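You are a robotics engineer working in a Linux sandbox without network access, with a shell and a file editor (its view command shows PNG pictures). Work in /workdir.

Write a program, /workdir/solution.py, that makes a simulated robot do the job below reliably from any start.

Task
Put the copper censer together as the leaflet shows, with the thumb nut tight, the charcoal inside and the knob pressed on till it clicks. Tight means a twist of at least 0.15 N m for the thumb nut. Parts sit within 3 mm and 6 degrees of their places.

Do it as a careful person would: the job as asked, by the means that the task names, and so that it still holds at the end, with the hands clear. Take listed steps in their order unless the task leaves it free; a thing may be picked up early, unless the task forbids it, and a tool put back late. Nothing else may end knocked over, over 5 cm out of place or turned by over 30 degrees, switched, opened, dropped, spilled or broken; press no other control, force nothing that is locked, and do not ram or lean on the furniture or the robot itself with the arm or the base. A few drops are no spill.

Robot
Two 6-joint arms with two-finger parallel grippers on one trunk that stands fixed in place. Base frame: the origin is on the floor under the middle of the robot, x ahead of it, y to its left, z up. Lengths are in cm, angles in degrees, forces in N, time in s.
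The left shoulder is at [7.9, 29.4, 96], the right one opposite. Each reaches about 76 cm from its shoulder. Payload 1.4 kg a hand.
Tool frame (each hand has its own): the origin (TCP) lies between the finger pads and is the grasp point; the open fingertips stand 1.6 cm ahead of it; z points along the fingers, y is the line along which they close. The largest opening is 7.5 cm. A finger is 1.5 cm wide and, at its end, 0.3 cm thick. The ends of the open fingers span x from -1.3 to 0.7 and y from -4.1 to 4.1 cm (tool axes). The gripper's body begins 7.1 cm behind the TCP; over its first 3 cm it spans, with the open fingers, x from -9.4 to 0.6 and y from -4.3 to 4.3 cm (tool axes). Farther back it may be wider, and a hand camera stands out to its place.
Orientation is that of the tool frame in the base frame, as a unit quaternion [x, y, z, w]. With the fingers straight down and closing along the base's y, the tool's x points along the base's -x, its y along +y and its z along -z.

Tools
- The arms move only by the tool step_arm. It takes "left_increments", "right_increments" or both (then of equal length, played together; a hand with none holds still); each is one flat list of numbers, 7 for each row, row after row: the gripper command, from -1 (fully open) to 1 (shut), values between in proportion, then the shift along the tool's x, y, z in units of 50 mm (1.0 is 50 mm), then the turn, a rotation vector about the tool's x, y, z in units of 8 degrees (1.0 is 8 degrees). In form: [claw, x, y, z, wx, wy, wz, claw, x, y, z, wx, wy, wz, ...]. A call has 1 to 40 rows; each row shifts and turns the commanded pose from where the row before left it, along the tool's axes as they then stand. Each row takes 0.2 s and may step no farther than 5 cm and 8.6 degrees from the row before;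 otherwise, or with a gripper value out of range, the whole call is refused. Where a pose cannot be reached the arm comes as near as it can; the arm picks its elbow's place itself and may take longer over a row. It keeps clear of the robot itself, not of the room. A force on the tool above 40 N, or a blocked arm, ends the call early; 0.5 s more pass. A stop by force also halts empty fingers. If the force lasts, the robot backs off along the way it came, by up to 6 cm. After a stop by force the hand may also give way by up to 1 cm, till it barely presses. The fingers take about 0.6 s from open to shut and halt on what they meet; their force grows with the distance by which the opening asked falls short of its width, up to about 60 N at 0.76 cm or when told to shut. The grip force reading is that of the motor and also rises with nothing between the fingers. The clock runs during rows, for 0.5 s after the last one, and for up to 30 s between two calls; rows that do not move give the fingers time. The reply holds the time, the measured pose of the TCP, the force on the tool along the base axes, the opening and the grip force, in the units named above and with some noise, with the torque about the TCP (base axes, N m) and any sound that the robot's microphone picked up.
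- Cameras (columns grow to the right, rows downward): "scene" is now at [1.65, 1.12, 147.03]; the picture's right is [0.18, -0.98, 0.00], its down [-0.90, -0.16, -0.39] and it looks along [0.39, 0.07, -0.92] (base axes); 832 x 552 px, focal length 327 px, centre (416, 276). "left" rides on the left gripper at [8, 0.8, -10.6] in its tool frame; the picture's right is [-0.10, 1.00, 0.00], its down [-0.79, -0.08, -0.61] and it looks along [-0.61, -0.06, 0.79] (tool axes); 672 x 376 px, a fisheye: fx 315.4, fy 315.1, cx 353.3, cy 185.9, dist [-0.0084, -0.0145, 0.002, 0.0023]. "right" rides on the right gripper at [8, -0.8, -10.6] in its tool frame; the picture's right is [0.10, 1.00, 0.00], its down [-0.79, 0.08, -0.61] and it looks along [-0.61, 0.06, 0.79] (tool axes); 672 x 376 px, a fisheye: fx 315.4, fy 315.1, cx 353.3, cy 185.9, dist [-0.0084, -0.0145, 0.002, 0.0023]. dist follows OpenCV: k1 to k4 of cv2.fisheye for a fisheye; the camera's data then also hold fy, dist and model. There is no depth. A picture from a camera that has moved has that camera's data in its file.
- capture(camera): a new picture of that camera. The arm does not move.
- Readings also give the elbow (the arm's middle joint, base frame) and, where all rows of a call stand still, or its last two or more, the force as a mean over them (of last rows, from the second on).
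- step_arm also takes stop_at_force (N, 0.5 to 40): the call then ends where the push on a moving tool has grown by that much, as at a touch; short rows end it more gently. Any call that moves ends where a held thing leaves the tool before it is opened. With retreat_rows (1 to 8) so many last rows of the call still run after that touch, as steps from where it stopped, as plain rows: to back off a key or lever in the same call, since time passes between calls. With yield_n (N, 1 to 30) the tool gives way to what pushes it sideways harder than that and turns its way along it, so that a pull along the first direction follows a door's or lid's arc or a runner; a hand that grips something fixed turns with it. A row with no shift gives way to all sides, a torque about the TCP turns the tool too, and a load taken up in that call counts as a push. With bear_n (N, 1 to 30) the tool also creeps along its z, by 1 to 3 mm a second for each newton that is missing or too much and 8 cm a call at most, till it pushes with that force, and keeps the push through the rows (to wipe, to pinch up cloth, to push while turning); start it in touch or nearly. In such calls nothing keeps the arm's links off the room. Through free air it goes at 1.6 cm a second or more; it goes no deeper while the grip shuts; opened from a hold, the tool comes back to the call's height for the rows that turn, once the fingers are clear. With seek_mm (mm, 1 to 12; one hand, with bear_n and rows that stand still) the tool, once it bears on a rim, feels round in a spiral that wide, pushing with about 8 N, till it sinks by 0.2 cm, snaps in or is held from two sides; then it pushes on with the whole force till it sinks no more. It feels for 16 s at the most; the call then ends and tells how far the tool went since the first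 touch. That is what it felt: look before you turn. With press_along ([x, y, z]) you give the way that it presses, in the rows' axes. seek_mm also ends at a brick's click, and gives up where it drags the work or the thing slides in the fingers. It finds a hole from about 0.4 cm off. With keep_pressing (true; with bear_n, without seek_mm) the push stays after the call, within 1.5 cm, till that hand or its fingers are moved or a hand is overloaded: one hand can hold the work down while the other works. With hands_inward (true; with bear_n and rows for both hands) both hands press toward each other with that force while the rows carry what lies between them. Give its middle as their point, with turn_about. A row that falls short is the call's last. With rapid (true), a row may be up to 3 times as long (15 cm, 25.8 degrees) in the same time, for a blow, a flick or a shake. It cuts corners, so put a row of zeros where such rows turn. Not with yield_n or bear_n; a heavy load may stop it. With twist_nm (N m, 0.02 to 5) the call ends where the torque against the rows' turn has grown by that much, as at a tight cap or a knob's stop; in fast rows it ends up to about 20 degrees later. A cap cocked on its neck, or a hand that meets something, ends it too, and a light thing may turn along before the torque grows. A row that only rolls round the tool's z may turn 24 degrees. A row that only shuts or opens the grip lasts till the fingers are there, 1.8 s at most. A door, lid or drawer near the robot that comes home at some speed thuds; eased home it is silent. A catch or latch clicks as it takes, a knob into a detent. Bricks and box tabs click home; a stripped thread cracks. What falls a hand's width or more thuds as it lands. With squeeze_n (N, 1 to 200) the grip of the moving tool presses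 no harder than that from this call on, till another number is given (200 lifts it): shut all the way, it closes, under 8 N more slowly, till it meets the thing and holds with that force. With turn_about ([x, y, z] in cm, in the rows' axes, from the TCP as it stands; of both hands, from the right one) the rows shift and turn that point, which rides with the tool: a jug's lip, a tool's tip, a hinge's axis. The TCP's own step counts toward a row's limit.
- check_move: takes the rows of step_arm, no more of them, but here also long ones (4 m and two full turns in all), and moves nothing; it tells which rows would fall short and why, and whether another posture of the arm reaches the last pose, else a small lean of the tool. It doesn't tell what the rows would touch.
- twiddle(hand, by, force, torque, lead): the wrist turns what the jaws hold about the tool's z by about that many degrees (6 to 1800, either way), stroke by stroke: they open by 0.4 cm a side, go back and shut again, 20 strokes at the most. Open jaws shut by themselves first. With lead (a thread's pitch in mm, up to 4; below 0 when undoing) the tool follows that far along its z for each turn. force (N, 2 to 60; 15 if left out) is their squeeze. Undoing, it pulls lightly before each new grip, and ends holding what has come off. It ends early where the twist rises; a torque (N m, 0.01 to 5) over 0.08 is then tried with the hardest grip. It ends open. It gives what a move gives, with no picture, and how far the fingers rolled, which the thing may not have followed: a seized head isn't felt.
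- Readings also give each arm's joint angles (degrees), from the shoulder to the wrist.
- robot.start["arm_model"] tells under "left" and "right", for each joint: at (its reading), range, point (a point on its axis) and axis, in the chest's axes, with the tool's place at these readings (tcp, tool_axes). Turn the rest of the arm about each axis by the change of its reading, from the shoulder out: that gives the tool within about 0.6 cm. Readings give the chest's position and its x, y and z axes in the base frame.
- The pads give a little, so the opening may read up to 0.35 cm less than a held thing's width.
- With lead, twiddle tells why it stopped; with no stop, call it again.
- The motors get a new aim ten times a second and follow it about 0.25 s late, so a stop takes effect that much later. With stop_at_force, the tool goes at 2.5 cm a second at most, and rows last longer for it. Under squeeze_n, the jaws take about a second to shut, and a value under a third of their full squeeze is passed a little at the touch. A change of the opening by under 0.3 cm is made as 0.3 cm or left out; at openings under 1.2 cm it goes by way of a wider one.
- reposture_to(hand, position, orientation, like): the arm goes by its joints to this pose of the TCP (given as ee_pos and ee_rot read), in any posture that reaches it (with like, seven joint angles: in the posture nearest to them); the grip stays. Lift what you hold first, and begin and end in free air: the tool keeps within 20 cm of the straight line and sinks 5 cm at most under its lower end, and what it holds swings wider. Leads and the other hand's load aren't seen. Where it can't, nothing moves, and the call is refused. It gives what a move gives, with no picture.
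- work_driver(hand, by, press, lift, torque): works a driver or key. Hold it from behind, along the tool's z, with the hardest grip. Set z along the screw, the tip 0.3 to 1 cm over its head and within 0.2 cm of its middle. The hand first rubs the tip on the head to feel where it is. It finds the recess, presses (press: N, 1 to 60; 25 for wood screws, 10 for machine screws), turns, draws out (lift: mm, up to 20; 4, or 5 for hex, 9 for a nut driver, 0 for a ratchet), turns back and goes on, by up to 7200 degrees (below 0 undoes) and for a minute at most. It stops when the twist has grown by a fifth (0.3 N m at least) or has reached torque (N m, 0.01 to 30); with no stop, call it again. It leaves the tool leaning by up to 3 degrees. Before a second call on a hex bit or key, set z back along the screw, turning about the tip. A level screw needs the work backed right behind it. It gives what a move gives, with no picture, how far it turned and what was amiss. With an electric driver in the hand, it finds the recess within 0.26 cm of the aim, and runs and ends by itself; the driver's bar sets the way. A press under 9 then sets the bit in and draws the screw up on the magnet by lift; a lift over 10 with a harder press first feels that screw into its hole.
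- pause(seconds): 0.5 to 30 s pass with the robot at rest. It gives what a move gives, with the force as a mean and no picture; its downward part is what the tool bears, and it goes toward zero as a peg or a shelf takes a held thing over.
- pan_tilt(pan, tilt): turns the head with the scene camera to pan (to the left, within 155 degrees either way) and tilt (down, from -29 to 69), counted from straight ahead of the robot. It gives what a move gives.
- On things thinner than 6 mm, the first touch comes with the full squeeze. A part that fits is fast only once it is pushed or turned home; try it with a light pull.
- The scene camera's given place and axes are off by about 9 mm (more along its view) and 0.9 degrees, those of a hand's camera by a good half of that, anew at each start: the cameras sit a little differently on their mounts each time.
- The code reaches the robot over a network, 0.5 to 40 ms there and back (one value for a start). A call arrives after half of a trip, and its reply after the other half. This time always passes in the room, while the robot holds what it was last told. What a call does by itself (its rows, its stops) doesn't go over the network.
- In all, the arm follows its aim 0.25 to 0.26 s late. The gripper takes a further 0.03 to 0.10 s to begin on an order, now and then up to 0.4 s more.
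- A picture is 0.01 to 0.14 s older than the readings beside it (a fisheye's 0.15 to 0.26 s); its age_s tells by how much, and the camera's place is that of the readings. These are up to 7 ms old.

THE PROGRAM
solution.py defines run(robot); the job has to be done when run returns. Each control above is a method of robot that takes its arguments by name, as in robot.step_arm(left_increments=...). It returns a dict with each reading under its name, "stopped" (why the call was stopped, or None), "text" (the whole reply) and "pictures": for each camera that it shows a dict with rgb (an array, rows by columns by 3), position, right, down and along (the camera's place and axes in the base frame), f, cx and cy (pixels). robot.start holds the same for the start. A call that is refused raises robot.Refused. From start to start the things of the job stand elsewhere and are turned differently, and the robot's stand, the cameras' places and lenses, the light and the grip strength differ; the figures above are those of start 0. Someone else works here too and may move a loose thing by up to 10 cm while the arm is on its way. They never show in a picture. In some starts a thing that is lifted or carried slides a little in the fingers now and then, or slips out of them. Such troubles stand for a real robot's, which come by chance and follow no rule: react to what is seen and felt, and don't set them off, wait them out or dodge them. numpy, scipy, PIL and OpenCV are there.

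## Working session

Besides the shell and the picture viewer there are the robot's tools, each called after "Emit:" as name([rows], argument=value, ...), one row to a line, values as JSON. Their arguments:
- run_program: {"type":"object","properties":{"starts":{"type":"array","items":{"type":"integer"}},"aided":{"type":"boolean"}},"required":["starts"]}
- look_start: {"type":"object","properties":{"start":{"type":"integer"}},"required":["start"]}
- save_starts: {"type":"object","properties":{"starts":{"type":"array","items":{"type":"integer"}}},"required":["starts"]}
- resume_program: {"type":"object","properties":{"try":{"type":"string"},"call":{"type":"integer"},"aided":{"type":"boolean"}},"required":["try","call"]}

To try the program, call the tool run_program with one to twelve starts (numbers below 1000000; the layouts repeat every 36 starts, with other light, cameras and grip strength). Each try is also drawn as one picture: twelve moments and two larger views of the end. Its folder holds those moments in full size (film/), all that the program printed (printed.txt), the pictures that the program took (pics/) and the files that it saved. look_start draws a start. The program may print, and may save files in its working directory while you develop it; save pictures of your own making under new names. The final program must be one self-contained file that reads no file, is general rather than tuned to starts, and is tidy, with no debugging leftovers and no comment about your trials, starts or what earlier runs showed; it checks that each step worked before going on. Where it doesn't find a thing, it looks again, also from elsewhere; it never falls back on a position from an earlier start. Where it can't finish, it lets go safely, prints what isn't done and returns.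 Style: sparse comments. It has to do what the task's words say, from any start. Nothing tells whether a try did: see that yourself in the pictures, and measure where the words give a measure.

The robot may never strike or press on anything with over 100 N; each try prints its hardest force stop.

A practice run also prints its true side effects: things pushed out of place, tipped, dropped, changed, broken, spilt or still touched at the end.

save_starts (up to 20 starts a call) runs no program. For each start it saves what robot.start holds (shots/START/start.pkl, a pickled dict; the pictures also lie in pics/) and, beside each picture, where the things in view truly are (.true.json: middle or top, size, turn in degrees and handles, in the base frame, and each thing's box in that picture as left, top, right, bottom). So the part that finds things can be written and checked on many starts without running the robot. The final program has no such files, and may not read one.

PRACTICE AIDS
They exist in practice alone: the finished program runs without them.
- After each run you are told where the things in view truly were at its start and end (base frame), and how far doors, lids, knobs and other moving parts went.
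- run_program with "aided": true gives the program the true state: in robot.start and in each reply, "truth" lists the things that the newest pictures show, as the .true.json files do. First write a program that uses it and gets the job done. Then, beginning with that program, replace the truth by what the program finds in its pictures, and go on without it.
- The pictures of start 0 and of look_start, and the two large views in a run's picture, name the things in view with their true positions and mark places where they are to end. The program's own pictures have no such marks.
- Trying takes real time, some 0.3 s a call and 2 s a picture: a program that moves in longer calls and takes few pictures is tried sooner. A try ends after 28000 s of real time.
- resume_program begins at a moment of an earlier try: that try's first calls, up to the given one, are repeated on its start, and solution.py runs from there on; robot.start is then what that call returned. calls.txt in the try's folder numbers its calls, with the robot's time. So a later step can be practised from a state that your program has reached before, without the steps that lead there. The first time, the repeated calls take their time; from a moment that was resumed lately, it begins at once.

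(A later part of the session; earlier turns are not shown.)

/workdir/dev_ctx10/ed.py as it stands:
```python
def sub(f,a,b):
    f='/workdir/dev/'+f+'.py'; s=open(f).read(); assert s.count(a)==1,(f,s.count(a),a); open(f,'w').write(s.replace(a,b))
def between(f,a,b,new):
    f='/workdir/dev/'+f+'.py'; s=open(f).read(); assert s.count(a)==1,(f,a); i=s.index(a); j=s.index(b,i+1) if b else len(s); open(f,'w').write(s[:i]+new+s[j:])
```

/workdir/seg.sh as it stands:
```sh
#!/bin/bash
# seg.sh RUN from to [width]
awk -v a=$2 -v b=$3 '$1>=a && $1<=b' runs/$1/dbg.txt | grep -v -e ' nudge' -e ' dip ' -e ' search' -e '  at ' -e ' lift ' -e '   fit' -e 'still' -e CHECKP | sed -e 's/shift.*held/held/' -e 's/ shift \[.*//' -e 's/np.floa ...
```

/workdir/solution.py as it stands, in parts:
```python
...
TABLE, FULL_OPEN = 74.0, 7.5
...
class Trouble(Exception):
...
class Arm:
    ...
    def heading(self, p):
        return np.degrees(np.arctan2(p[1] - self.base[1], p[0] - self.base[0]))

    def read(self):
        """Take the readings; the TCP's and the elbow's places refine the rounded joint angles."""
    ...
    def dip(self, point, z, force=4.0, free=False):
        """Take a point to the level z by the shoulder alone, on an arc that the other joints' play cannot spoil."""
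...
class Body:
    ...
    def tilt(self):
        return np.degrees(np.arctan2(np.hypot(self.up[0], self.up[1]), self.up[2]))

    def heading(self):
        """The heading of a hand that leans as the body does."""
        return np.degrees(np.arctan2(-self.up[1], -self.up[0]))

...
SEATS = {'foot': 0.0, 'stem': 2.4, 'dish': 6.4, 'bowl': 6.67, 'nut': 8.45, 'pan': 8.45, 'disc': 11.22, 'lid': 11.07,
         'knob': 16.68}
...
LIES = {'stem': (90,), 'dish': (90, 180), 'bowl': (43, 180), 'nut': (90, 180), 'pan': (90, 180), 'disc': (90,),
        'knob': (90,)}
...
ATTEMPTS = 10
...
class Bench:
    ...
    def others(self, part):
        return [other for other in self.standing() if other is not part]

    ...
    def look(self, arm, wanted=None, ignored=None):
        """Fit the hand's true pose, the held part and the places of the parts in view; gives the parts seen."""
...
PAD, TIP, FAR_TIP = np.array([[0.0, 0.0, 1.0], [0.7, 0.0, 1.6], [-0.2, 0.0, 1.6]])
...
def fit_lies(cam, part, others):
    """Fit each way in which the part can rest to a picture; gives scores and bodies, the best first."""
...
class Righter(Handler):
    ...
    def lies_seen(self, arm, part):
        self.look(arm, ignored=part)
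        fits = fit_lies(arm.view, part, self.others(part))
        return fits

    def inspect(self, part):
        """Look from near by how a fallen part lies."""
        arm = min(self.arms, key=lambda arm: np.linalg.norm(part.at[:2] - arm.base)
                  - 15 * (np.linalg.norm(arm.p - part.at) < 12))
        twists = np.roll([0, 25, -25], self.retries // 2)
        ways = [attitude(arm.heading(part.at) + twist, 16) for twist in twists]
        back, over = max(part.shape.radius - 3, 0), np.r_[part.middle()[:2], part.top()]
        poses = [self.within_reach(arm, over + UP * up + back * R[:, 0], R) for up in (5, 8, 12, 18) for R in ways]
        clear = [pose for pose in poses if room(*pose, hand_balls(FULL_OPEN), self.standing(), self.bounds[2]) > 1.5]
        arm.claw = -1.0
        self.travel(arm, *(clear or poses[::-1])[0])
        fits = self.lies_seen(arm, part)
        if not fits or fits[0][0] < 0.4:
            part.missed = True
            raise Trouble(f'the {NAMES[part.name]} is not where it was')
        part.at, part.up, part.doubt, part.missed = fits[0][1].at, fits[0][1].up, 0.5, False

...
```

```bash
cd /workdir; ls runs | tail -30; grep -n -i "disc\|pan\|trouble\|SITS" runs/044_start272/dbg.txt | cut -c1-220 | tail -90
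```

```text
037_start259
038_start257
039_start257
040_start260
040_start261
040_start262
040_start263
040_start264
040_start265
040_start266
040_start267
040_start268
040_start269
040_start270
040_start271
041_start269
042_start260
043_start260
044_start272
044_start273
044_start274
044_start275
044_start276
044_start277
044_start278
044_start279
044_start280
044_start281
044_start282
044_start283
1311:683 LOOK left p [41.16  4.4  91.67] shift [ 0.54  0.37 -0.49] twist [ 2.65  1.86 -1.  ] foot[ 0.28 -0.03] stem[ 0.18 -0.03] dish[ 0.28 -0.03] bowl[ 0.18 -0.03] nut pan[0.24 0.06] disc[ 0.22 -0.08] lid[ 0.25 -0.04] 
1312:686    search disc 0.9 [ 0.08 -0.07  0.09] 2.5
1315:686    fit [-0.    0.02  0.04] [-0.07  0.04 -0.16] disc:0.76 lid:0.93
1316:686 LOOK left p [41.23  4.38 88.76] shift [ 0.54  0.38 -0.45] twist [ 2.64  1.72 -1.11] foot[ 0.32 -0.04] stem[ 0.22 -0.04] dish[ 0.32 -0.04] bowl[ 0.22 -0.04] nut pan[0.28 0.05] disc[ 0.26 -0.1 ] lid[ 0.32 -0.1 ] 
1317:689    search disc 0.86 [-0.01 -0.17  0.08] 2.5
1320:689    fit [0.02 0.01 0.02] [ 0.1  -0.03 -0.03] disc:0.76 lid:0.95
1321:689 LOOK left p [41.18  4.37 87.53] shift [ 0.56  0.39 -0.43] twist [ 2.68  1.8  -1.18] foot[ 0.29 -0.08] stem[ 0.19 -0.08] dish[ 0.29 -0.08] bowl[ 0.19 -0.08] nut pan[0.26 0.  ] disc[ 0.23 -0.14] lid[ 0.22 -0.1 ] 
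1326:693    search pan 0.87 [ 0.17 -0.16  0.18] 1.4
1329:693    fit [-0.04  0.05 -0.12] [-0.44 -0.07 -0.04] pan:0.58 lid:0.77
1330:693 LOOK left p [41.13  4.52 89.39] shift [ 0.52  0.45 -0.56] twist [ 2.36  1.5  -1.1 ] foot[ 0.31 -0.17] stem[ 0.31 -0.17] dish[ 0.41 -0.17] bowl[ 0.31 -0.17] nut[ 0.31 -0.17] pan[ 0.37 -0.08] lid[ 0.5  -0.48] held
1331:696    search pan 0.87 [-0.09 -0.11 -0.01] 2.5
1334:696    fit [ 0.06 -0.01  0.07] [0.17 0.09 0.02] pan:0.77 lid:0.87
1335:696 LOOK left p [41.49  4.13 89.06] shift [ 0.57  0.43 -0.49] twist [ 2.53  1.58 -1.11] foot[ 0.15 -0.19] stem[ 0.15 -0.19] dish[ 0.25 -0.19] bowl[ 0.15 -0.19] nut[ 0.15 -0.19] pan[ 0.21 -0.11] lid[ 0.14 -0.35] held
1342:703    search pan 0.89 [0.16 0.03 0.09] 2.5
1345:703    fit [-0.03 -0.    0.06] [-0.05 -0.23 -0.17] pan:0.56 lid:0.93
1346:703 LOOK left p [41.52  4.03 87.74] shift [ 0.54  0.43 -0.42] twist [ 2.33  1.61 -1.3 ] foot[ 0.27 -0.11] stem[ 0.27 -0.11] dish[ 0.37 -0.11] bowl[ 0.27 -0.11] nut[ 0.27 -0.11] pan[ 0.33 -0.02] lid[ 0.38 -0.35] held
1347:703    SET [0. 0.] -> [-0.05 -0.16] gap 0.43 -0.17 TRUE disc off [ 0.  -0.3] z 0.24 tilt 1 rel 223 base yaw -29 clear 0.29
1352:709    search pan 0.85 [ 0.08 -0.07  0.09] 2.5
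1355:709    fit [ 0.01 -0.01 -0.01] [ 0.18  0.04 -0.04] pan:0.66 lid:0.93
1356:709 LOOK left p [41.54  4.31 87.84] shift [ 0.55  0.42 -0.43] twist [ 2.47  1.72 -1.38] foot[ 0.25 -0.07] stem[ 0.25 -0.07] dish[ 0.35 -0.07] bowl[ 0.25 -0.07] nut[ 0.25 -0.07] pan[0.32 0.02] lid[ 0.31 -0.24] held d
1357:709    SET [0.02 0.07] -> [-0.   0.1] gap 0.43 -0.08 TRUE disc off [0. 0.] z 0.34 tilt 2 rel 223 base yaw -29 clear 0.38
1360:716    search disc 0.96 [0.18 0.03 0.09] 2.5
1363:716    fit [ 0.01 -0.02 -0.15] [ 0.39  0.25 -0.02] disc:0.87 lid:0.81
1364:716 LOOK left p [41.67  4.28 89.7 ] shift [ 0.57  0.4  -0.58] twist [ 2.9   1.86 -1.46] foot[0.27 0.  ] stem[0.27 0.  ] dish[0.37 0.  ] bowl[0.27 0.  ] nut[0.27 0.  ] disc[ 0.3 -0.1] lid[ 0.2  -0.06] 
1366:716    SITS pan (array([-0.1 , -0.15,  0.  ]), np.float64(0.0)) TRUE pan off [-0.2 -0.2] z 0.01 tilt 0 rel 314 base yaw -29
1367:718    search pan 0.92 [ 0.09 -0.08  0.09] 2.5
1370:718    fit [ 0.01  0.   -0.03] [-0.07  0.03 -0.06] pan:0.82 lid:0.79
1371:718 LOOK left p [41.69  4.28 89.7 ] shift [ 0.57  0.4  -0.61] twist [ 2.89  1.77 -1.49] foot[0.27 0.  ] stem[0.27 0.  ] dish[0.37 0.  ] bowl[0.27 0.  ] nut[0.27 0.  ] pan[0.37 0.05] lid[ 0.17 -0.07] 
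1373:718    SITS disc (array([0.  , 0.09, 0.  ]), np.float64(0.0)) TRUE disc off [0.  0.1] z -0.06 tilt 0 rel 223 base yaw -29
1374:721    search pan 0.88 [ 0.09 -0.08  0.12] 2.5
1377:721    fit [ 0.   -0.   -0.07] [-0.13  0.08  0.04] pan:0.68 lid:0.88
1378:721 LOOK left p [39.37  5.95 91.1 ] shift [ 0.57  0.4  -0.67] twist [ 2.87  1.65 -1.38] foot[ 0.24 -0.05] stem[ 0.24 -0.05] dish[ 0.34 -0.05] bowl[ 0.24 -0.05] nut pan[0.34 0.  ] lid[ 0.17 -0.  ] 
1380:721    SITS disc (array([-0.02,  0.03,  0.  ]), np.float64(0.0)) TRUE disc off [0.  0.1] z -0.06 tilt 0 rel 223 base yaw -29
1381:721 PICK disc (19, 0, np.float64(-35.34820630455145), np.float64(-35.34820630455145), array([42.2 ,  4.32, 85.22]), 0) left
1384:724    search disc 0.93 [ 0. -0.  0.] 2.5
1387:724    fit [-0.    0.01  0.16] [-0.28 -0.2   0.  ] disc:0.84 lid:0.87
1388:724 LOOK left p [41.51  4.44 91.73] shift [ 0.57  0.41 -0.51] twist [ 2.54  1.55 -1.34] foot[ 0.23 -0.01] stem[ 0.23 -0.01] dish[ 0.33 -0.01] bowl[ 0.23 -0.01] nut[ 0.23 -0.01] pan[0.33 0.04] disc[ 0.21 -0.05] lid[ 
1389:727    search disc 0.88 [ 0.08 -0.07  0.09] 2.5
1392:727    fit [0.01 0.01 0.05] [ 0.19 -0.05 -0.15] disc:0.77 lid:0.88
1393:727 LOOK left p [41.54  4.4  88.65] shift [ 0.57  0.42 -0.46] twist [ 2.62  1.67 -1.54] foot[ 0.26 -0.03] stem[ 0.26 -0.03] dish[ 0.36 -0.03] bowl[ 0.26 -0.03] nut[ 0.26 -0.03] pan[0.36 0.02] disc[ 0.25 -0.07] lid[ 
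1394:730    search disc 0.85 [ 0.07 -0.07  0.09] 2.5
1397:730    fit [ 0.01 -0.    0.03] [ 0.06  0.06 -0.02] disc:0.72 lid:0.92
1398:730 LOOK left p [41.47  4.45 87.65] shift [ 0.58  0.42 -0.43] twist [ 2.7   1.67 -1.57] foot[ 0.26 -0.02] stem[ 0.26 -0.02] dish[ 0.36 -0.02] bowl[ 0.26 -0.02] nut pan[0.36 0.03] disc[ 0.24 -0.07] lid[ 0.16 -0.14] 
1403:734    search pan 0.91 [ 0.09 -0.08  0.09] 1.4
1406:734    fit [ 0.   -0.01 -0.16] [0.1  0.16 0.02] pan:0.80 lid:0.82
1407:734 LOOK left p [41.59  4.4  89.46] shift [ 0.59  0.41 -0.59] twist [ 2.89  1.67 -1.55] foot[ 0.25 -0.02] stem[ 0.25 -0.02] dish[ 0.35 -0.02] bowl[ 0.25 -0.02] nut[ 0.25 -0.02] pan[0.35 0.03] lid[ 0.14 -0.08] held d
1408:737    search pan 0.88 [ 0.09 -0.08  0.09] 2.5
1411:737    fit [-0.    0.01 -0.03] [-0.03 -0.03 -0.02] pan:0.81 lid:0.85
1412:737 LOOK left p [41.57  4.4  89.12] shift [ 0.58  0.42 -0.62] twist [ 2.85  1.65 -1.57] foot[ 0.26 -0.04] stem[ 0.26 -0.04] dish[ 0.36 -0.04] bowl[ 0.26 -0.04] nut[ 0.26 -0.04] pan[0.36 0.01] lid[ 0.19 -0.11] held d
1419:744    search pan 0.85 [0. 0. 0.] 2.5
1422:744    fit [ 0.   -0.02  0.16] [ 0.04 -0.11  0.04] pan:0.79 lid:0.90
1423:744 LOOK left p [41.47  4.22 88.08] shift [ 0.59  0.4  -0.46] twist [ 2.78  1.76 -1.56] foot[ 0.24 -0.  ] stem[ 0.24 -0.  ] dish[ 0.34 -0.  ] bowl[ 0.24 -0.  ] nut[ 0.24 -0.  ] pan[0.34 0.05] lid[ 0.13 -0.  ] held d
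1424:744    SET [0. 0.] -> [ 0.03 -0.1 ] gap 0.38 0.16 TRUE disc off [ 0.  -0.2] z 0.54 tilt 1 rel 223 base yaw -29 clear 0.62
1430:751    search pan 0.87 [ 0.08 -0.07  0.09] 2.5
1433:751    fit [0.   0.01 0.03] [-0.05 -0.03  0.05] pan:0.75 lid:0.93
1434:751 LOOK left p [41.47  4.34 87.97] shift [ 0.59  0.41 -0.43] twist [ 2.73  1.75 -1.5 ] foot[ 0.22 -0.03] stem[ 0.22 -0.03] dish[ 0.32 -0.03] bowl[ 0.22 -0.03] nut[ 0.22 -0.03] pan[0.32 0.02] lid[ 0.11 -0.07] held d
1435:751    SET [-0.01  0.04] -> [0.06 0.06] gap 0.38 0.05 TRUE disc off [0. 0.] z 0.34 tilt 1 rel 223 base yaw -29 clear 0.51
1439:758    search disc 0.96 [ 0.17 -0.16  0.18] 2.5
1442:758    fit [-0.01  0.01 -0.19] [ 0.06  0.1  -0.  ] disc:0.78 lid:0.82
1443:758 LOOK left p [41.54  4.37 89.48] shift [ 0.57  0.42 -0.62] twist [ 2.84  1.74 -1.5 ] foot[ 0.27 -0.06] stem[ 0.27 -0.06] dish[ 0.37 -0.06] bowl[ 0.27 -0.06] nut[ 0.27 -0.06] disc[ 0.3  -0.11] lid[ 0.22 -0.2 ] 
1445:758    SITS pan (array([-0.15, -0.1 ,  0.  ]), np.float64(0.0)) TRUE pan off [-0.2 -0.2] z 0.01 tilt 0 rel 314 base yaw -29
1446:760    search pan 0.91 [ 0.09 -0.08  0.09] 2.5
1449:760    fit [ 0.   -0.01  0.01] [0.04 0.02 0.01] pan:0.75 lid:0.79
1450:760 LOOK left p [41.57  4.35 89.51] shift [ 0.57  0.42 -0.61] twist [ 2.88  1.76 -1.49] foot[ 0.26 -0.05] stem[ 0.26 -0.05] dish[ 0.36 -0.05] bowl[ 0.26 -0.05] nut[ 0.26 -0.05] pan[0.31 0.05] lid[ 0.19 -0.15] 
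1452:760    SITS disc (array([ 0.08, -0.02,  0.  ]), np.float64(0.0)) TRUE disc off [0. 0.] z -0.06 tilt 0 rel 224 base yaw -29
1453:763    search pan 0.88 [-0.02 -0.2   0.11] 2.5
1456:763    fit [ 0.02  0.01 -0.06] [-0.28  0.24  0.13] pan:0.70 lid:0.92
1457:763 LOOK left p [39.37  5.77 91.05] shift [ 0.6   0.43 -0.67] twist [ 2.9   1.52 -1.2 ] foot[ 0.16 -0.18] stem[ 0.16 -0.18] dish[ 0.26 -0.18] bowl[ 0.16 -0.18] nut pan[ 0.21 -0.08] lid[ 0.03 -0.18] 
1459:763    SITS disc (array([ 0.  , -0.02,  0.  ]), np.float64(0.0)) TRUE disc off [0. 0.] z -0.06 tilt 0 rel 224 base yaw -29
1491:786    search disc 0.93 [ 0.57 -0.08  0.19] 2.5
1493:786    fit [-0.15  0.04 -0.29] [-0.17  0.53 -0.02] disc:0.97
1494:786 LOOK right p [41.21  3.72 94.34] shift [-0.67  0.99  0.07] twist [-6.54  0.48  5.59] foot[ 0.48 -0.27] stem[ 0.48 -0.27] dish[ 0.58 -0.27] bowl[ 0.48 -0.27] nut pan[ 0.53 -0.17] disc[ 0.52 -0.29] held lid at [41
1496:789    search disc 0.91 [0.3  0.11 0.18] 2.5
1498:789    fit [-0.11 -0.04 -0.1 ] [ 0.09 -0.12 -0.01] disc:0.64
1499:789 LOOK right p [41.43  3.55 92.83] shift [-0.78  0.95 -0.02] twist [-6.69  0.5   5.6 ] foot[ 0.82 -0.15] stem[ 0.82 -0.15] dish[ 0.92 -0.15] bowl[ 0.82 -0.15] nut pan[ 0.87 -0.05] disc[ 0.86 -0.17] held lid at [41
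1502:792    search disc 0.98 [-0.21 -0.01 -0.08] 2.5
1504:792    fit [0.04 0.06 0.  ] [-0.19  0.06 -0.02] disc:0.99 knob:0.60
1505:792 LOOK right p [42.53  4.1  92.84] shift [-0.75  1.02 -0.02] twist [-6.52  0.6   5.6 ] foot[ 0.69 -0.09] stem[ 0.69 -0.09] dish[ 0.79 -0.09] bowl[ 0.69 -0.09] nut pan[0.74 0.01] disc[ 0.73 -0.12] knob[1.56 0.07] h
1518:803    search disc 0.91 [0. 0. 0.] 2.5
1520:803    fit [-0.02 -0.03  0.  ] [ 0.29 -0.42 -0.06] disc:0.57 knob:1.00
1521:803 LOOK right p [42.22  4.07 90.85] shift [-0.76  0.99 -0.02] twist [-7.03  0.67  5.64] foot[0.76 0.02] stem[0.76 0.02] dish[0.76 0.02] bowl[0.76 0.02] nut pan[0.71 0.02] disc[ 0.8  -0.01] knob[1.49 0.01] held lid 
1529:811 LOOK right p [42.69  4.53 95.37] shift [-0.75  1.02  0.08] twist [-6.5   0.92  5.63] foot[ 0.72 -0.01] stem[ 0.72 -0.01] dish[ 0.72 -0.01] bowl[ 0.72 -0.01] nut pan[ 0.67 -0.01] disc[ 0.76 -0.04] lid[ 0.62 -0.11
1531:811    SITS lid (array([-0.01, -0.01, -0.01]), np.float64(0.46392708571230307)) TRUE lid off [0.1 0.1] z -0.01 tilt 0 rel 317 base yaw -29
1541:815 LOOK left p [42.38 18.61 82.29] shift [ 0.79  0.43 -0.22] twist [ 1.74  1.38 -1.17] foot[0.57 0.  ] stem[0.57 0.  ] dish[0.57 0.  ] bowl[0.57 0.  ] nut pan[0.52 0.  ] disc[ 0.61 -0.02] lid[ 0.47 -0.1 ] knob[0.71
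1545:818 LOOK left p [41.7  18.85 79.02] shift [ 0.8   0.43 -0.09] twist [ 1.94  1.51 -1.18] foot[ 0.55 -0.05] stem[ 0.55 -0.05] dish[ 0.55 -0.05] bowl[ 0.55 -0.05] nut pan[ 0.5  -0.05] disc[ 0.58 -0.07] lid[ 0.45 -0.15]
1549:821 LOOK left p [41.72 18.88 76.48] shift [ 0.8   0.42 -0.05] twist [ 2.47  1.52 -1.22] foot[ 0.59 -0.04] stem[ 0.59 -0.04] dish[ 0.59 -0.04] bowl[ 0.59 -0.04] nut pan[ 0.54 -0.04] disc[ 0.62 -0.07] lid[ 0.49 -0.14]
1557:825 LOOK left p [41.29 19.06 78.36] shift [ 0.8   0.43 -0.18] twist [ 2.49  1.57 -1.27] foot[ 0.63 -0.07] stem[ 0.63 -0.07] dish[ 0.63 -0.07] bowl[ 0.63 -0.07] nut pan[ 0.58 -0.07] disc[ 0.67 -0.09] lid[ 0.53 -0.17]
1563:828 LOOK left p [42.15  3.87 97.45] shift [ 0.8   0.41 -0.25] twist [ 2.33  2.49 -1.43] foot[ 0.62 -0.02] stem dish bowl[ 0.62 -0.02] nut pan[ 0.57 -0.02] disc[ 0.66 -0.04] lid[ 0.52 -0.12] held knob at [42.25  3.85
1567:831 LOOK left p [41.88  4.14 95.47] shift [ 0.76  0.38 -0.37] twist [ 2.33  2.71 -1.44] foot[0.78 0.09] stem dish bowl[0.78 0.09] nut pan[0.73 0.09] disc[0.81 0.06] lid[ 0.68 -0.01] held knob at [42.    4.07 93.12] 
1578:838 LOOK left p [42.04  4.19 93.24] shift [ 0.79  0.39 -0.2 ] twist [ 2.18  2.62 -1.44] foot[0.65 0.04] stem dish bowl[0.65 0.04] nut pan[0.6  0.04] disc[0.69 0.01] lid[ 0.55 -0.06] held knob at [42.1   4.22 90.89] 
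```

```bash
cd /workdir; for r in 044_start272 044_start282; do echo == $r; grep  "SITS\|SET \|RETRY\|PICK\|STEP\|mark" runs/$r/dbg.txt | sed -e 's/np.float64//g' -e 's/array//g' -e 's/ rel .*yaw -\?[0-9]*//' | cut -c1-150 | awk '/pan/{f=1} f'| head -90; done
```

```text
== 044_start272
397 STEP stand the fire pan in the bowl 48
397 PICK pan (15, 0, (8.175437464970903), (43.40416571325782), ([41.48,  3.56, 82.45]), 0) right
425    SET [0. 0.] -> [ 0.04 -0.05] gap 0.25 0.05 TRUE pan off [ 0.  -0.1] z 0.21 tilt 1 clear 1.66
432    mark 0.9182627 [-0.02 -0.06  0.  ]
432    SITS pan (([-0.02, -0.06,  0.  ]), (0.0)) TRUE pan off [ 0.  -0.1] z 0.01 tilt 0
432 STEP lay the charcoal on the pan 51
432 PICK disc (15, 0, (21.85605886212818), (43.259770027529655), ([42.15,  4.03, 85.22]), 0) right
458    SET [0. 0.] -> [-0.04 -0.13] gap 0.33 -0.17 TRUE disc off [ 0.  -0.2] z 0.24 tilt 1 clear 0.29
464    SET [0.02 0.05] -> [0.04 0.08] gap 0.33 0.14 TRUE disc off [0. 0.] z 0.54 tilt 0 clear 0.6
472    mark 0.9814781 [-0.02 -0.05  0.  ]
472    SITS pan (([-0.02, -0.05,  0.  ]), (0.0)) TRUE pan off [ 0.  -0.1] z 0.01 tilt 0
474    mark 0.9983937 [-0.23 -0.15  0.  ]
474    SITS disc (([-0.23, -0.15,  0.  ]), (0.0)) TRUE disc off [-0.2 -0.2] z -0.06 tilt 0
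478    mark 0.98791057 [-0.2  -0.12  0.  ]
478    SITS disc (([-0.2 , -0.12,  0.  ]), (0.0)) TRUE disc off [-0.2 -0.2] z -0.06 tilt 0
478 PICK disc (15, 0, (43.259770027529655), (43.259770027529655), ([42.15,  4.03, 85.22]), 0) right
504    SET [0. 0.] -> [ 0.03 -0.03] gap 0.39 0.16 TRUE disc off [0.2 0. ] z 0.54 tilt 1 clear 0.61
512    mark 0.6356892 [-0.14 -0.11  0.  ]
512    SITS pan (([-0.14, -0.11,  0.  ]), (0.0)) TRUE pan off [-0.1 -0.1] z 0.01 tilt 0
514    mark 0.9888579 [0.2  0.03 0.  ]
514    SITS disc (([0.2 , 0.03, 0.  ]), (0.0)) TRUE disc off [0.2 0. ] z -0.06 tilt 0
519    mark 0.9976948 [0.2  0.03 0.  ]
519    SITS disc (([0.2 , 0.03, 0.  ]), (0.0)) TRUE disc off [0.2 0. ] z -0.06 tilt 0
519 PICK disc (15, 0, (43.259770027529655), (43.259770027529655), ([42.15,  4.03, 85.22]), 0) right
548    SET [0. 0.] -> [0.04 0.15] gap 0.39 1.06 TRUE disc off [-0.1  0. ] z 1.44 tilt 0 clear 1.5
552    SET [-0.02 -0.06] -> [0.03 0.07] gap 0.4 0.98 TRUE disc off [-0.1  0. ] z 1.34 tilt 0 clear 1.43
560    SET [-0.03 -0.09] -> [-0.28 -0.23] gap 0.4 0.6 TRUE disc off [-0.4 -0.3] z 1.04 tilt 1 clear 1.06
570    SET [0.09 0.01] -> [0.27 0.36] gap 0.39 1.03 TRUE disc off [0.2 0.3] z 1.44 tilt 1 clear 1.46
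578    SET [-0.02 -0.14] -> [ 0.04 -0.07] gap 0.41 0.71 TRUE disc off [-0.1 -0.2] z 1.14 tilt 1 clear 1.17
585    SET [-0.04 -0.11] -> [0.2  0.13] gap 0.39 0.85 TRUE disc off [0.1 0. ] z 1.24 tilt 1 clear 1.3
589    SET [-0.12 -0.16] -> [0.   0.03] gap 0.4 0.81 TRUE disc off [-0.1 -0.1] z 1.24 tilt 1 clear 1.26
597    SET [-0.12 -0.17] -> [-0.02 -0.03] gap 0.39 0.84 TRUE disc off [-0.1 -0.1] z 1.24 tilt 1 clear 1.29
599    SET [-0.12 -0.16] -> [-0.03 -0.03] gap 0.39 0.87 TRUE disc off [-0.2 -0.1] z 1.24 tilt 1 clear 1.32
601    SET [-0.1  -0.15] -> [-0.05 -0.03] gap 0.39 0.85 TRUE disc off [-0.2 -0.1] z 1.24 tilt 1 clear 1.3
605    SET [-0.08 -0.14] -> [-0.16  0.01] gap 0.39 0.86 TRUE disc off [-0.2 -0.1] z 1.24 tilt 1 clear 1.31
610    SET [-0.02 -0.14] -> [ 0.07 -0.04] gap 0.39 0.85 TRUE disc off [ 0.  -0.1] z 1.24 tilt 1 clear 1.3
610 RETRY the charcoal does not come to the middle
630 PICK disc (19, 0, (-51.98150348351052), (-35.34820630455145), ([42.2 ,  4.32, 85.22]), 0) left
662    SET [0. 0.] -> [-0.08  0.07] gap 0.66 -0.07 TRUE disc off [-0.2  0.1] z 0.74 tilt 3 clear 0.39
667    SET [ 0.03 -0.03] -> [0.01 0.01] gap 0.65 -0.06 TRUE disc off [-0.2  0. ] z 0.64 tilt 2 clear 0.4
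674    mark 0.95978904 [-0.14 -0.11  0.  ]
674    SITS pan (([-0.14, -0.11,  0.  ]), (0.0)) TRUE pan off [-0.2 -0.2] z 0.01 tilt 0
676    mark 0.99909765 [-0.3  0.1  0. ]
676    SITS disc (([-0.3,  0.1,  0. ]), (0.0)) TRUE disc off [-0.3  0.1] z -0.06 tilt 0
680    mark 0.7701941 [-0.23 -0.01  0.  ]
680    SITS disc (([-0.23, -0.01,  0.  ]), (0.0)) TRUE disc off [-0.3  0.1] z -0.06 tilt 0
680 PICK disc (19, 0, (-35.34820630455145), (-35.34820630455145), ([42.2 ,  4.32, 85.22]), 0) left
703    SET [0. 0.] -> [-0.05 -0.16] gap 0.43 -0.17 TRUE disc off [ 0.  -0.3] z 0.24 tilt 1 clear 0.29
709    SET [0.02 0.07] -> [-0.   0.1] gap 0.43 -0.08 TRUE disc off [0. 0.] z 0.34 tilt 2 clear 0.38
716    mark 0.6043978 [-0.1  -0.15  0.  ]
716    SITS pan (([-0.1 , -0.15,  0.  ]), (0.0)) TRUE pan off [-0.2 -0.2] z 0.01 tilt 0
718    mark 0.98641866 [0.   0.09 0.  ]
718    SITS disc (([0.  , 0.09, 0.  ]), (0.0)) TRUE disc off [0.  0.1] z -0.06 tilt 0
721    mark 0.9791406 [-0.02  0.03  0.  ]
721    SITS disc (([-0.02,  0.03,  0.  ]), (0.0)) TRUE disc off [0.  0.1] z -0.06 tilt 0
721 PICK disc (19, 0, (-35.34820630455145), (-35.34820630455145), ([42.2 ,  4.32, 85.22]), 0) left
744    SET [0. 0.] -> [ 0.03 -0.1 ] gap 0.38 0.16 TRUE disc off [ 0.  -0.2] z 0.54 tilt 1 clear 0.62
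751    SET [-0.01  0.04] -> [0.06 0.06] gap 0.38 0.05 TRUE disc off [0. 0.] z 0.34 tilt 1 clear 0.51
758    mark 0.66712904 [-0.15 -0.1   0.  ]
758    SITS pan (([-0.15, -0.1 ,  0.  ]), (0.0)) TRUE pan off [-0.2 -0.2] z 0.01 tilt 0
760    mark 0.9921616 [ 0.08 -0.02  0.  ]
760    SITS disc (([ 0.08, -0.02,  0.  ]), (0.0)) TRUE disc off [0. 0.] z -0.06 tilt 0
763    mark 0.9597128 [ 0.   -0.02  0.  ]
763    SITS disc (([ 0.  , -0.02,  0.  ]), (0.0)) TRUE disc off [0. 0.] z -0.06 tilt 0
763 STEP put the lid on 82
763 PICK lid (19, 0, (18.513549292939413), (43.6503980142737), ([41.66,  4.02, 85.07]), 0) right
811    SITS lid (([-0.01, -0.01, -0.01]), (0.46392708571230307)) TRUE lid off [0.1 0.1] z -0.01 tilt 0
811 STEP press the knob on 86
811 PICK knob (10, 0, (-17.11452857956733), (-35.46812891303841), ([42.22,  4.19, 90.68]), 0) left
== 044_start282
347 STEP stand the fire pan in the bowl 52
347 PICK pan (27, 0, (-8.99540915530205), (52.23504301647301), ([39.55, 13.29, 82.45]), 0) right
364 RETRY the fire pan slipped out of the fingers
374 PICK pan (-134, 0, 270, (-64.97615345148151), ([ 39.42, -32.91,  74.  ]), 96) right
407 PICK pan (54, 0, 270, (-6.673516405679426), ([ 39.42, -33.91,  74.  ]), -9) right
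438 PICK pan (27, 0, (-7.620575298987323), (52.23504301647301), ([39.55, 13.29, 82.45]), 0) right
464    SET [0. 0.] -> [ 0.11 -0.02] gap 0.25 0.04 TRUE pan off [0.1 0. ] z 0.41 tilt 2 clear 1.61
470    SET [-0.04  0.01] -> [-0.01  0.02] gap 0.25 0.12 TRUE pan off [0.1 0. ] z 0.41 tilt 1 clear 1.69
478    mark 0.8506195 [ 0.06 -0.02  0.  ]
478    SITS pan (([ 0.06, -0.02,  0.  ]), (0.0)) TRUE pan off [0.1 0. ] z 0.01 tilt 0
478 STEP lay the charcoal on the pan 71
478 PICK disc (15, 0, (20.60694616911932), (31.104200176807986), ([39.58, -9.75, 74.  ]), 0) right
504 PICK disc (15, 0, (-49.64123169681547), (-26.429669746311784), ([39.83, 13.19, 85.22]), 0) left
535    SET [0. 0.] -> [-0.2  -0.12] gap 0.25 -0.19 TRUE disc off [-0.1 -0.1] z 0.14 tilt 2 clear 0.33
544    SET [0.08 0.05] -> [0.18 0.01] gap 0.25 -0.08 TRUE disc off [0.2 0. ] z 0.24 tilt 2 clear 0.43
553    SET [0.01 0.04] -> [ 0.11 -0.01] gap 0.25 -0.25 TRUE disc off [0.2 0. ] z 0.04 tilt 2 clear 0.27
560    mark 0.5965736 [ 0.1  -0.01  0.  ]
560    SITS pan (([ 0.1 , -0.01,  0.  ]), (0.0)) TRUE pan off [0.1 0. ] z 0.01 tilt 0
562    mark 0.997916 [0.2  0.08 0.  ]
562    SITS disc (([0.2 , 0.08, 0.  ]), (0.0)) TRUE disc off [0.2 0. ] z -0.06 tilt 0
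565    mark 0.90998006 [0.18 0.   0.  ]
565    SITS disc (([0.18, 0.  , 0.  ]), (0.0)) TRUE disc off [0.2 0. ] z -0.06 tilt 0
565 PICK disc (15, 0, (-26.429669746311784), (-26.429669746311784), ([39.83, 13.19, 85.22]), 0) left
586    SET [0. 0.] -> [-0.11  0.01] gap 0.48 -0.04 TRUE disc off [ 0.1 -0.2] z 0.34 tilt 3 clear 0.41
595    SET [ 0.05 -0.  ] -> [ 0.33 -0.27] gap 0.49 -0.1 TRUE disc off [ 0.4 -0.3] z 0.34 tilt 2 clear 0.36
601    SET [-0.09  0.1 ] -> [-0.17  0.14] gap 0.49 -0.16 TRUE disc off [0. 0.] z 0.24 tilt 3 clear 0.31
608    SET [-0.02  0.05] -> [ 0.13 -0.05] gap 0.48 0.05 TRUE disc off [ 0.2 -0.1] z 0.54 tilt 2 clear 0.51
615    mark 0.5354237 [ 0.06 -0.11  0.  ]
615    SITS pan (([ 0.06, -0.11,  0.  ]), (0.0)) TRUE pan off [ 0.1 -0.1] z 0.01 tilt 0
617    mark 0.9956741 [ 0.2 -0.1  0. ]
617    SITS disc (([ 0.2, -0.1,  0. ]), (0.0)) TRUE disc off [ 0.2 -0.1] z -0.06 tilt 0
620    mark 0.8927564 [ 0.18 -0.12  0.  ]
620    SITS disc (([ 0.18, -0.12,  0.  ]), (0.0)) TRUE disc off [ 0.2 -0.1] z -0.06 tilt 0
620 PICK disc (15, 0, (-26.429669746311784), (-26.429669746311784), ([39.83, 13.19, 85.22]), 0) left
643    SET [0. 0.] -> [-0.13 -0.02] gap 0.48 0.06 TRUE disc off [-0.1 -0.1] z 0.54 tilt 1 clear 0.52
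651    SET [0.05 0.01] -> [ 0.06 -0.15] gap 0.48 0.05 TRUE disc off [ 0.  -0.2] z 0.54 tilt 1 clear 0.51
657    SET [0.03 0.07] -> [0.05 0.08] gap 0.48 0.09 TRUE disc off [0. 0.] z 0.54 tilt 1 clear 0.55
663    mark 0.8438501 [ 0.05 -0.1   0.  ]
663    SITS pan (([ 0.05, -0.1 ,  0.  ]), (0.0)) TRUE pan off [ 0.  -0.1] z 0.01 tilt 0
665    mark 0.99863905 [0.02 0.1  0.  ]
665    SITS disc (([0.02, 0.1 , 0.  ]), (0.0)) TRUE disc off [0.1 0. ] z -0.06 tilt 0
665 STEP put the lid on 87
665 PICK lid (27, 0, (1.5060408110217594), (51.70245485573173), ([39.82, 12.82, 85.07]), 0) right
702    SITS lid (([-0.01, -0.01,  0.01]), (0.39970361718555575)) TRUE lid off [-0.1  0. ] z -0.01 tilt 0
702 STEP press the knob on 90
702 PICK knob (14, 0, (-26.697874917656357), (-26.992730528376935), ([39.79, 12.79, 90.68]), 0) left
746    SITS knob (([-0.04,  0.03,  0.06]), (2.561405829134666)) TRUE knob off [-0.1  0. ] z 0.17 tilt 0
746 PICK knob (14, 0, (-26.992730528376935), (-26.992730528376935), ([39.79, 12.79, 90.68]), 0) left
```

```bash
cd /workdir; grep -n "RETRY\|STEP\|!" runs/044_start276/dbg.txt | cut -c1-200; grep -n "RETRY\|STEP\|!\|MISSED" runs/044_start274/dbg.txt | cut -c1-200
```

```text
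1:0 STEP find the parts 0
36:12 STEP stand the foot within reach 4
123:44 STEP put the stem on the rod 18
267:108 STEP put the ash dish on the rod 22
371:149 STEP put the bowl on the rod 25
456:193 STEP start the thumb nut 30
575:260 STEP tighten the thumb nut 34
668:370 STEP stand the fire pan in the bowl 39
747:412 STEP lay the charcoal on the pan 42
894:505 STEP put the lid on 48
917:520   ! step_arm stopped in row 6 (right hand): the held thing left the tool; the commanded pose is now the measured one {}
918:520 RETRY the lid slipped out of the fingers
930:531 RETRY the lid is not where it was
955:553 RETRY the lid slipped out of the fingers
956:554   ! step_arm stopped in row 1 (right hand): the held thing left the tool; the commanded pose is now the measured one {}
957:554 RETRY stopped in row 1 (right hand): the held thing left the tool; the commanded pose is now the measured one
1076:636 STEP press the knob on 56
1125:666   ! step_arm None {'heard': 'snap'}
1:0 STEP find the parts 0
35:11 STEP stand the foot within reach 4
98:41 STEP put the stem on the rod 23
186:75 STEP put the ash dish on the rod 26
259:110 STEP put the bowl on the rod 28
380:171 STEP start the thumb nut 35
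386:174 ! MISSED pan
391:174 RETRY the thumb nut is not where it was
478:221 STEP tighten the thumb nut 48
563:324 STEP stand the fire pan in the bowl 53
642:361 STEP lay the charcoal on the pan 57
707:402 STEP put the lid on 60
770:440 STEP press the knob on 63
829:478   ! step_arm None {'heard': 'snap'}
```

```bash
cd /workdir; ./seg.sh 044_start276 505 600 170
```

```text
505 LOOK left p [45.83  6.66 89.52]
505    mark 0.99562484 [0.   0.03 0.  ]
505    SITS disc (array([0.  , 0.03, 0.  ]), (0.0)) TRUE disc off [0. 0.] z -0.06 tilt 0 rel 50 base yaw 29
505 STEP put the lid on 48
505 PICK lid (27, 0, (7.314376821610846), (42.11256113906612), array([46.19,  6.32, 85.07]), 0) right
505 travel left [ 20.  50. 100.] z 91.51951689819785 margin 0.9 23
506 travel right [ 59.75 -23.1   85.66] z 85.66100652418837 margin 2.9 30
509 LOOK right p [ 59.79 -23.1   85.05]
512 LOOK right p [ 59.78 -22.88  82.72]
515 LOOK right p [ 59.64 -22.9   79.97]
515    miss [0.12 0.01 0.18]
515    miss [0.12 0.01 0.18]
516    width 1.61 moved [0.13 0.01 0.16]
519    hold 0.87 0.92 [-0.05  0.    0.03] [ 0.59  0.06 -0.29]
519 LOOK right p [ 59.61 -22.98  82.47] held lid at [ 59.99 -22.94  76.52] up [-0.73  0.03] tilt 0.7/0 err [0.65 0.07 0.06] rel-foot est [ 13.8  -29.26] err [-0.24  0.34]
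519 travel right [45.97  6.11 95.58] z 94.47192162994602 margin 0.3 28
520   ! step_arm stopped in row 6 (right hand): the held thing left the tool
520 RETRY the lid slipped out of the fingers
524 travel right [ 20. -50. 100.] z 91.63532365073168 margin 7.2 19
527 found lid 0.95 [ 60.   -23.82  74.  ] 0 [ 0.5  -0.32]
527 PICK lid (27, 0, (6.532907361724309), (42.11256113906612), array([46.19,  6.32, 85.07]), 0) right
527 travel right [ 59.55 -23.87  85.66] z 85.66100652418837 margin 2.9 29
531 LOOK right p [ 59.62 -23.65  85.74]
531 RETRY the lid is not where it was
535 travel right [ 20. -50. 100.] z 85.73176052389721 margin 1.2 19
538 found lid 0.93 [ 67.   -26.43  74.  ] 0 [ 0.7  -0.73]
538 PICK lid (35, 0, (3.353300107009853), (28.384822269121443), array([43.64, -9.66, 74.  ]), 0) right
538 travel right [ 66.43 -26.46  85.59] z 85.589152044289 margin 3.0 32
541 LOOK right p [ 66.43 -26.35  85.81]
544 LOOK right p [ 66.6  -25.61  82.94]
547 LOOK right p [ 68.05 -25.61  81.03]
547    miss [ 1.11 -0.15  1.31]
550    miss [ 0.06 -0.08 -0.18]
551    width 1.61 moved [ 0.12 -0.17  0.12]
553 RETRY the lid slipped out of the fingers
554   ! step_arm stopped in row 1 (right hand): the held thing left the tool
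554 RETRY stopped in row 1 (right hand): the held thing left the tool
558 travel right [ 20. -50. 100.] z 81.35236098069777 margin 3.4 21
561 found lid 0.94 [ 66.28 -27.79  74.  ] 0 [ 0.58 -0.59]
561 PICK lid (35, 0, (2.1020664454355686), (28.384822269121443), array([43.64, -9.66, 74.  ]), 0) right
561 travel right [ 65.71 -27.81  85.59] z 85.589152044289 margin 2.9 31
564 LOOK right p [ 65.95 -28.71  84.55]
567 LOOK right p [ 65.79 -27.03  81.76]
570 LOOK right p [ 66.86 -26.99  81.4 ]
570    miss [ 0.88 -0.1   1.68]
573    miss [ 0.09 -0.04  0.16]
574    width 1.63 moved [ 0.08 -0.16  0.16]
578    hold 0.87 0.89 [-0.02 -0.01 -0.02] [ 0.24  0.13 -0.17]
578 LOOK right p [ 65.96 -27.08  81.54] held lid at [ 66.42 -27.06  75.68] up [0.19 0.04] tilt 0.2/1 err [1.03 0.05 0.22] rel-foot est [ 20.22 -33.38] err [0.13 0.32]
578 travel right [43.23 -9.9  81.86] z 87.53935587778791 margin 0.5 32
581    hold 0.91 0.94 [ 0.02 -0.   -0.  ] [-0.31  0.05  0.22]
581 LOOK right p [ 43.08 -10.03  82.14] held lid at [43.63 -9.67 76.3 ] up [-1.4  -1.19] tilt 1.8/0 err [ 0.75 -0.64 -0.16] rel-foot est [ -2.32 -15.9 ] err [ 0.1  -0.27]
582    lower [-0.03  0.15  0.03]
584    hold 0.88 0.87 [-0.   -0.    0.01] [ 0.01 -0.08 -0.01]
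584 LOOK right p [43.2  -9.84 79.8 ] held lid at [43.62 -9.51 73.95] up [-0.06 -0.97] tilt 1.0/1 err [ 0.72 -0.67 -0.21] rel-foot est [ -2.37 -15.77] err [ 0.03 -0.32]
590 LOOK right p [43.95 -9.47 83.87]
590 PICK lid (23, 0, (-46.36793031596908), (-30.81162149061042), array([46.09,  6.1 , 85.07]), 0) left
590 travel right [ 20. -50. 100.] z 85.86762642251692 margin 1.4 22
591 travel left [43.47 -9.29 85.69] z 87.69050485345244 margin 0.5 39
594 LOOK left p [43.56 -8.95 84.99]
597 LOOK left p [43.54 -9.13 82.76]
600 LOOK left p [43.37 -9.32 79.99]
600    miss [0.13 0.04 0.17]
600    miss [0.13 0.04 0.17]
```

```bash
cd /workdir; cat dev/ed.py; cat dev/main.py; cat dev/x3.py; sed -n 208,236p dev/task.py; sed -n 364,400p dev/task.py; grep -n "lies_seen" dev/*.py; grep -n "class Trouble" -B2 -A4 dev/motion.py
```

```text
def sub(f,a,b):
    f='/workdir/dev/'+f+'.py'; s=open(f).read(); assert s.count(a)==1,(f,s.count(a),a); open(f,'w').write(s.replace(a,b))
def between(f,a,b,new):
    f='/workdir/dev/'+f+'.py'; s=open(f).read(); assert s.count(a)==1,(f,a); i=s.index(a); j=s.index(b,i+1) if b else len(s); open(f,'w').write(s[:i]+new+s[j:])


def run(robot):
    builder = Builder(robot)
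    left = builder.steps()
    try:
        while left:
            dbg('STEP', left[0][0], round(time.process_time()))
            builder.persist(*left[0][1:])
            left.pop(0)
    except Trouble as trouble:
        dbg('TROUBLE', trouble)
        print(f'Stopped: {trouble}.')
    builder.stand_back(finished=not left)
    print('Not done: ' + '; '.join(step[0] for step in left) + '.' if left else 'The censer is put together.')
    dbg('DONE', round(time.process_time()))
    savelog()

_run = run
def run(robot):
    try: _run(robot)
    finally: savelog()
        self.lower(arm, self.seat(name), yaw)
        self.miss(arm, foot, TABLE + SEATS[name])

    def set_in(self, arm, yaw):
        """Bring the pan or the charcoal to just over its seat, with the fingertips clear of the pan's rim."""
        part, bowl = arm.load, self.parts['bowl']
        z, offset = TABLE + SEATS[part.name], np.zeros(2)
        self.hover(arm, bowl, z, yaw)
        for attempt in range(12):
            goal = (self.support(part).at - bowl.at)[:2] / 2 - part.stray
            gap = max(0.25, PAN_RIM + 0.45 - arm.spot(TIP)[2] + arm.held().at[2])
            arm.nudge(arm.hold.at, np.r_[bowl.at[:2] + goal + offset, z + gap], 0.05, 4)
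            arm.dip(arm.hold.at, z + gap, 2.5)
            self.sight(arm, bowl)
            miss = arm.held().middle()[:2] - bowl.at[:2] - goal
            above, clear = arm.held().at[2] - z - gap, arm.spot(TIP)[2] - z - PAN_RIM
            dbg('   SET', offset, '->', miss, 'gap', round(gap, 2), round(above, 2), tell(part.name, 'bowl'), 'clear', round(clear, 2))
            if clear > 0.2 and above < 0.35 and np.linalg.norm(miss) < 0.1 + 0.012 * attempt:
                return
            offset = np.clip(offset - 0.4 * miss, -0.3, 0.3)
            if above < 0.7:
                arm.dip(arm.hold.at, z + 1.2)
        raise Trouble(f'the {NAMES[part.name]} does not come to the middle')

    def cover(self, arm, yaw):
        self.peck(arm, self.parts['bowl'], self.parts['bowl'].top(), yaw, self.sunk)

    def clicked(self):
        return 'snap' in self.link.heard or 'click' in self.link.heard
        for part in self.standing():
            if part.fallen:
                self.set_upright(part)

    def persist(self, step, *arguments):
        for self.retries in range(ATTEMPTS):
            try:
                if self.retries:
                    self.recover()
                return step(*arguments)
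            except Trouble as trouble:
                dbg('RETRY', trouble)
                if self.retries == ATTEMPTS - 1:
                    raise

    def set_down(self, arm):
        """Put the held part on a free place; failing that, lower it where it is till it rests, and open."""
        try:
            if arm.load:
                self.put_aside(arm)
        except Trouble:
            if arm.load:
                arm.dip(PAD, TABLE)
                self.let_go(arm, 0.6)

    def stand_back(self, finished):
        """End with empty hands, clear of everything."""
        moves = [] if finished else [(self.free_hands,)]
        moves += [(self.set_down, arm) for arm in self.arms] + [(self.park, arm) for arm in self.arms]
        for move, *arguments in moves:
            try:
                move(*arguments)
            except Trouble as trouble:
                print(f'While standing back: {trouble}.')

    def steps(self):
        return [('find the parts', self.get_bearings),
dev/right.py:37:    def lies_seen(self, arm, part):
dev/right.py:54:        fits = self.lies_seen(arm, part)
dev/x5.py:18:                        B.lies_seen(route.arm, part)
44-
45-
46:class Trouble(Exception):
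47-    pass
48-
49-
50-class Arm:
```

```bash
cd /workdir; cat > /tmp/e.py <<'EOF'
exec(open('/workdir/dev/ed.py').read())
sub('task', "z, offset = TABLE + SEATS[part.name], np.zeros(2)\n        self.hover", "z, offset, force = TABLE + SEATS[part.name], np.zeros(2), 2.5\n        self.hover")
sub('task', "arm.dip(arm.hold.at, z + gap, 2.5)", "arm.dip(arm.hold.at, z + gap, force)")
sub('task', "            offset = np.clip(offset - 0.4 * miss, -0.3, 0.3)\n", "            offset, force = np.clip(offset - 0.4 * miss, -0.3, 0.3), min(force + 1.5 * (above > 0.45), 7)\n")
sub('task', """            except Trouble as trouble:
                dbg('RETRY', trouble)
                if self.retries == ATTEMPTS - 1:
                    raise
""", """            except SETBACKS as trouble:
                dbg('RETRY', trouble)
                if self.retries == ATTEMPTS - 1:
                    raise
                print(f'Looking again: {trouble}.')
""")
sub('task', """        except Trouble:
            if arm.load:
                arm.dip(PAD, TABLE)""", """        except SETBACKS:
            if arm.load:
                arm.dip(PAD, TABLE)""")
sub('task', """            except Trouble as trouble:
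                print(f'While""", """            except SETBACKS as trouble:
                print(f'While""")
sub('main', "except Trouble as trouble:", "except SETBACKS as trouble:")
sub('motion', """class Trouble(Exception):
    pass
""", """class Trouble(Exception):
    pass


# A fit that breaks down on a poor picture is treated like any other trouble.
SETBACKS = (Trouble, ValueError, cv2.error)
""")
between('right', "    def lies_seen(self, arm, part):", "    def inspect(self, part):", "")
sub('right', "        fits = self.lies_seen(arm, part)\n", """        self.look(arm, ignored=part)
        fits = fit_lies(arm.view, part, self.others(part))
        dbg('   LIES', part.name, ' '.join(f'{s:.2f}:{b.tilt():.0f}/{b.heading():.0f}' for s, b in fits[:5]), TRUTH.get(part.name, {}).get('tilt'))
""")
EOF
python3 /tmp/e.py; python3 final.py; python3 dev/lint.py; python3 -c "import numpy as np; print(np.__version__, issubclass(np.linalg.LinAlgError, ValueError))"; cp solution.py final_v1.py
```

```text
2075 lines; longest 120
undefined names set()
self attrs undefined set()
unused set()
caught unused locals {'z', 'base'}
unused consts set()
2.3.5 True
```

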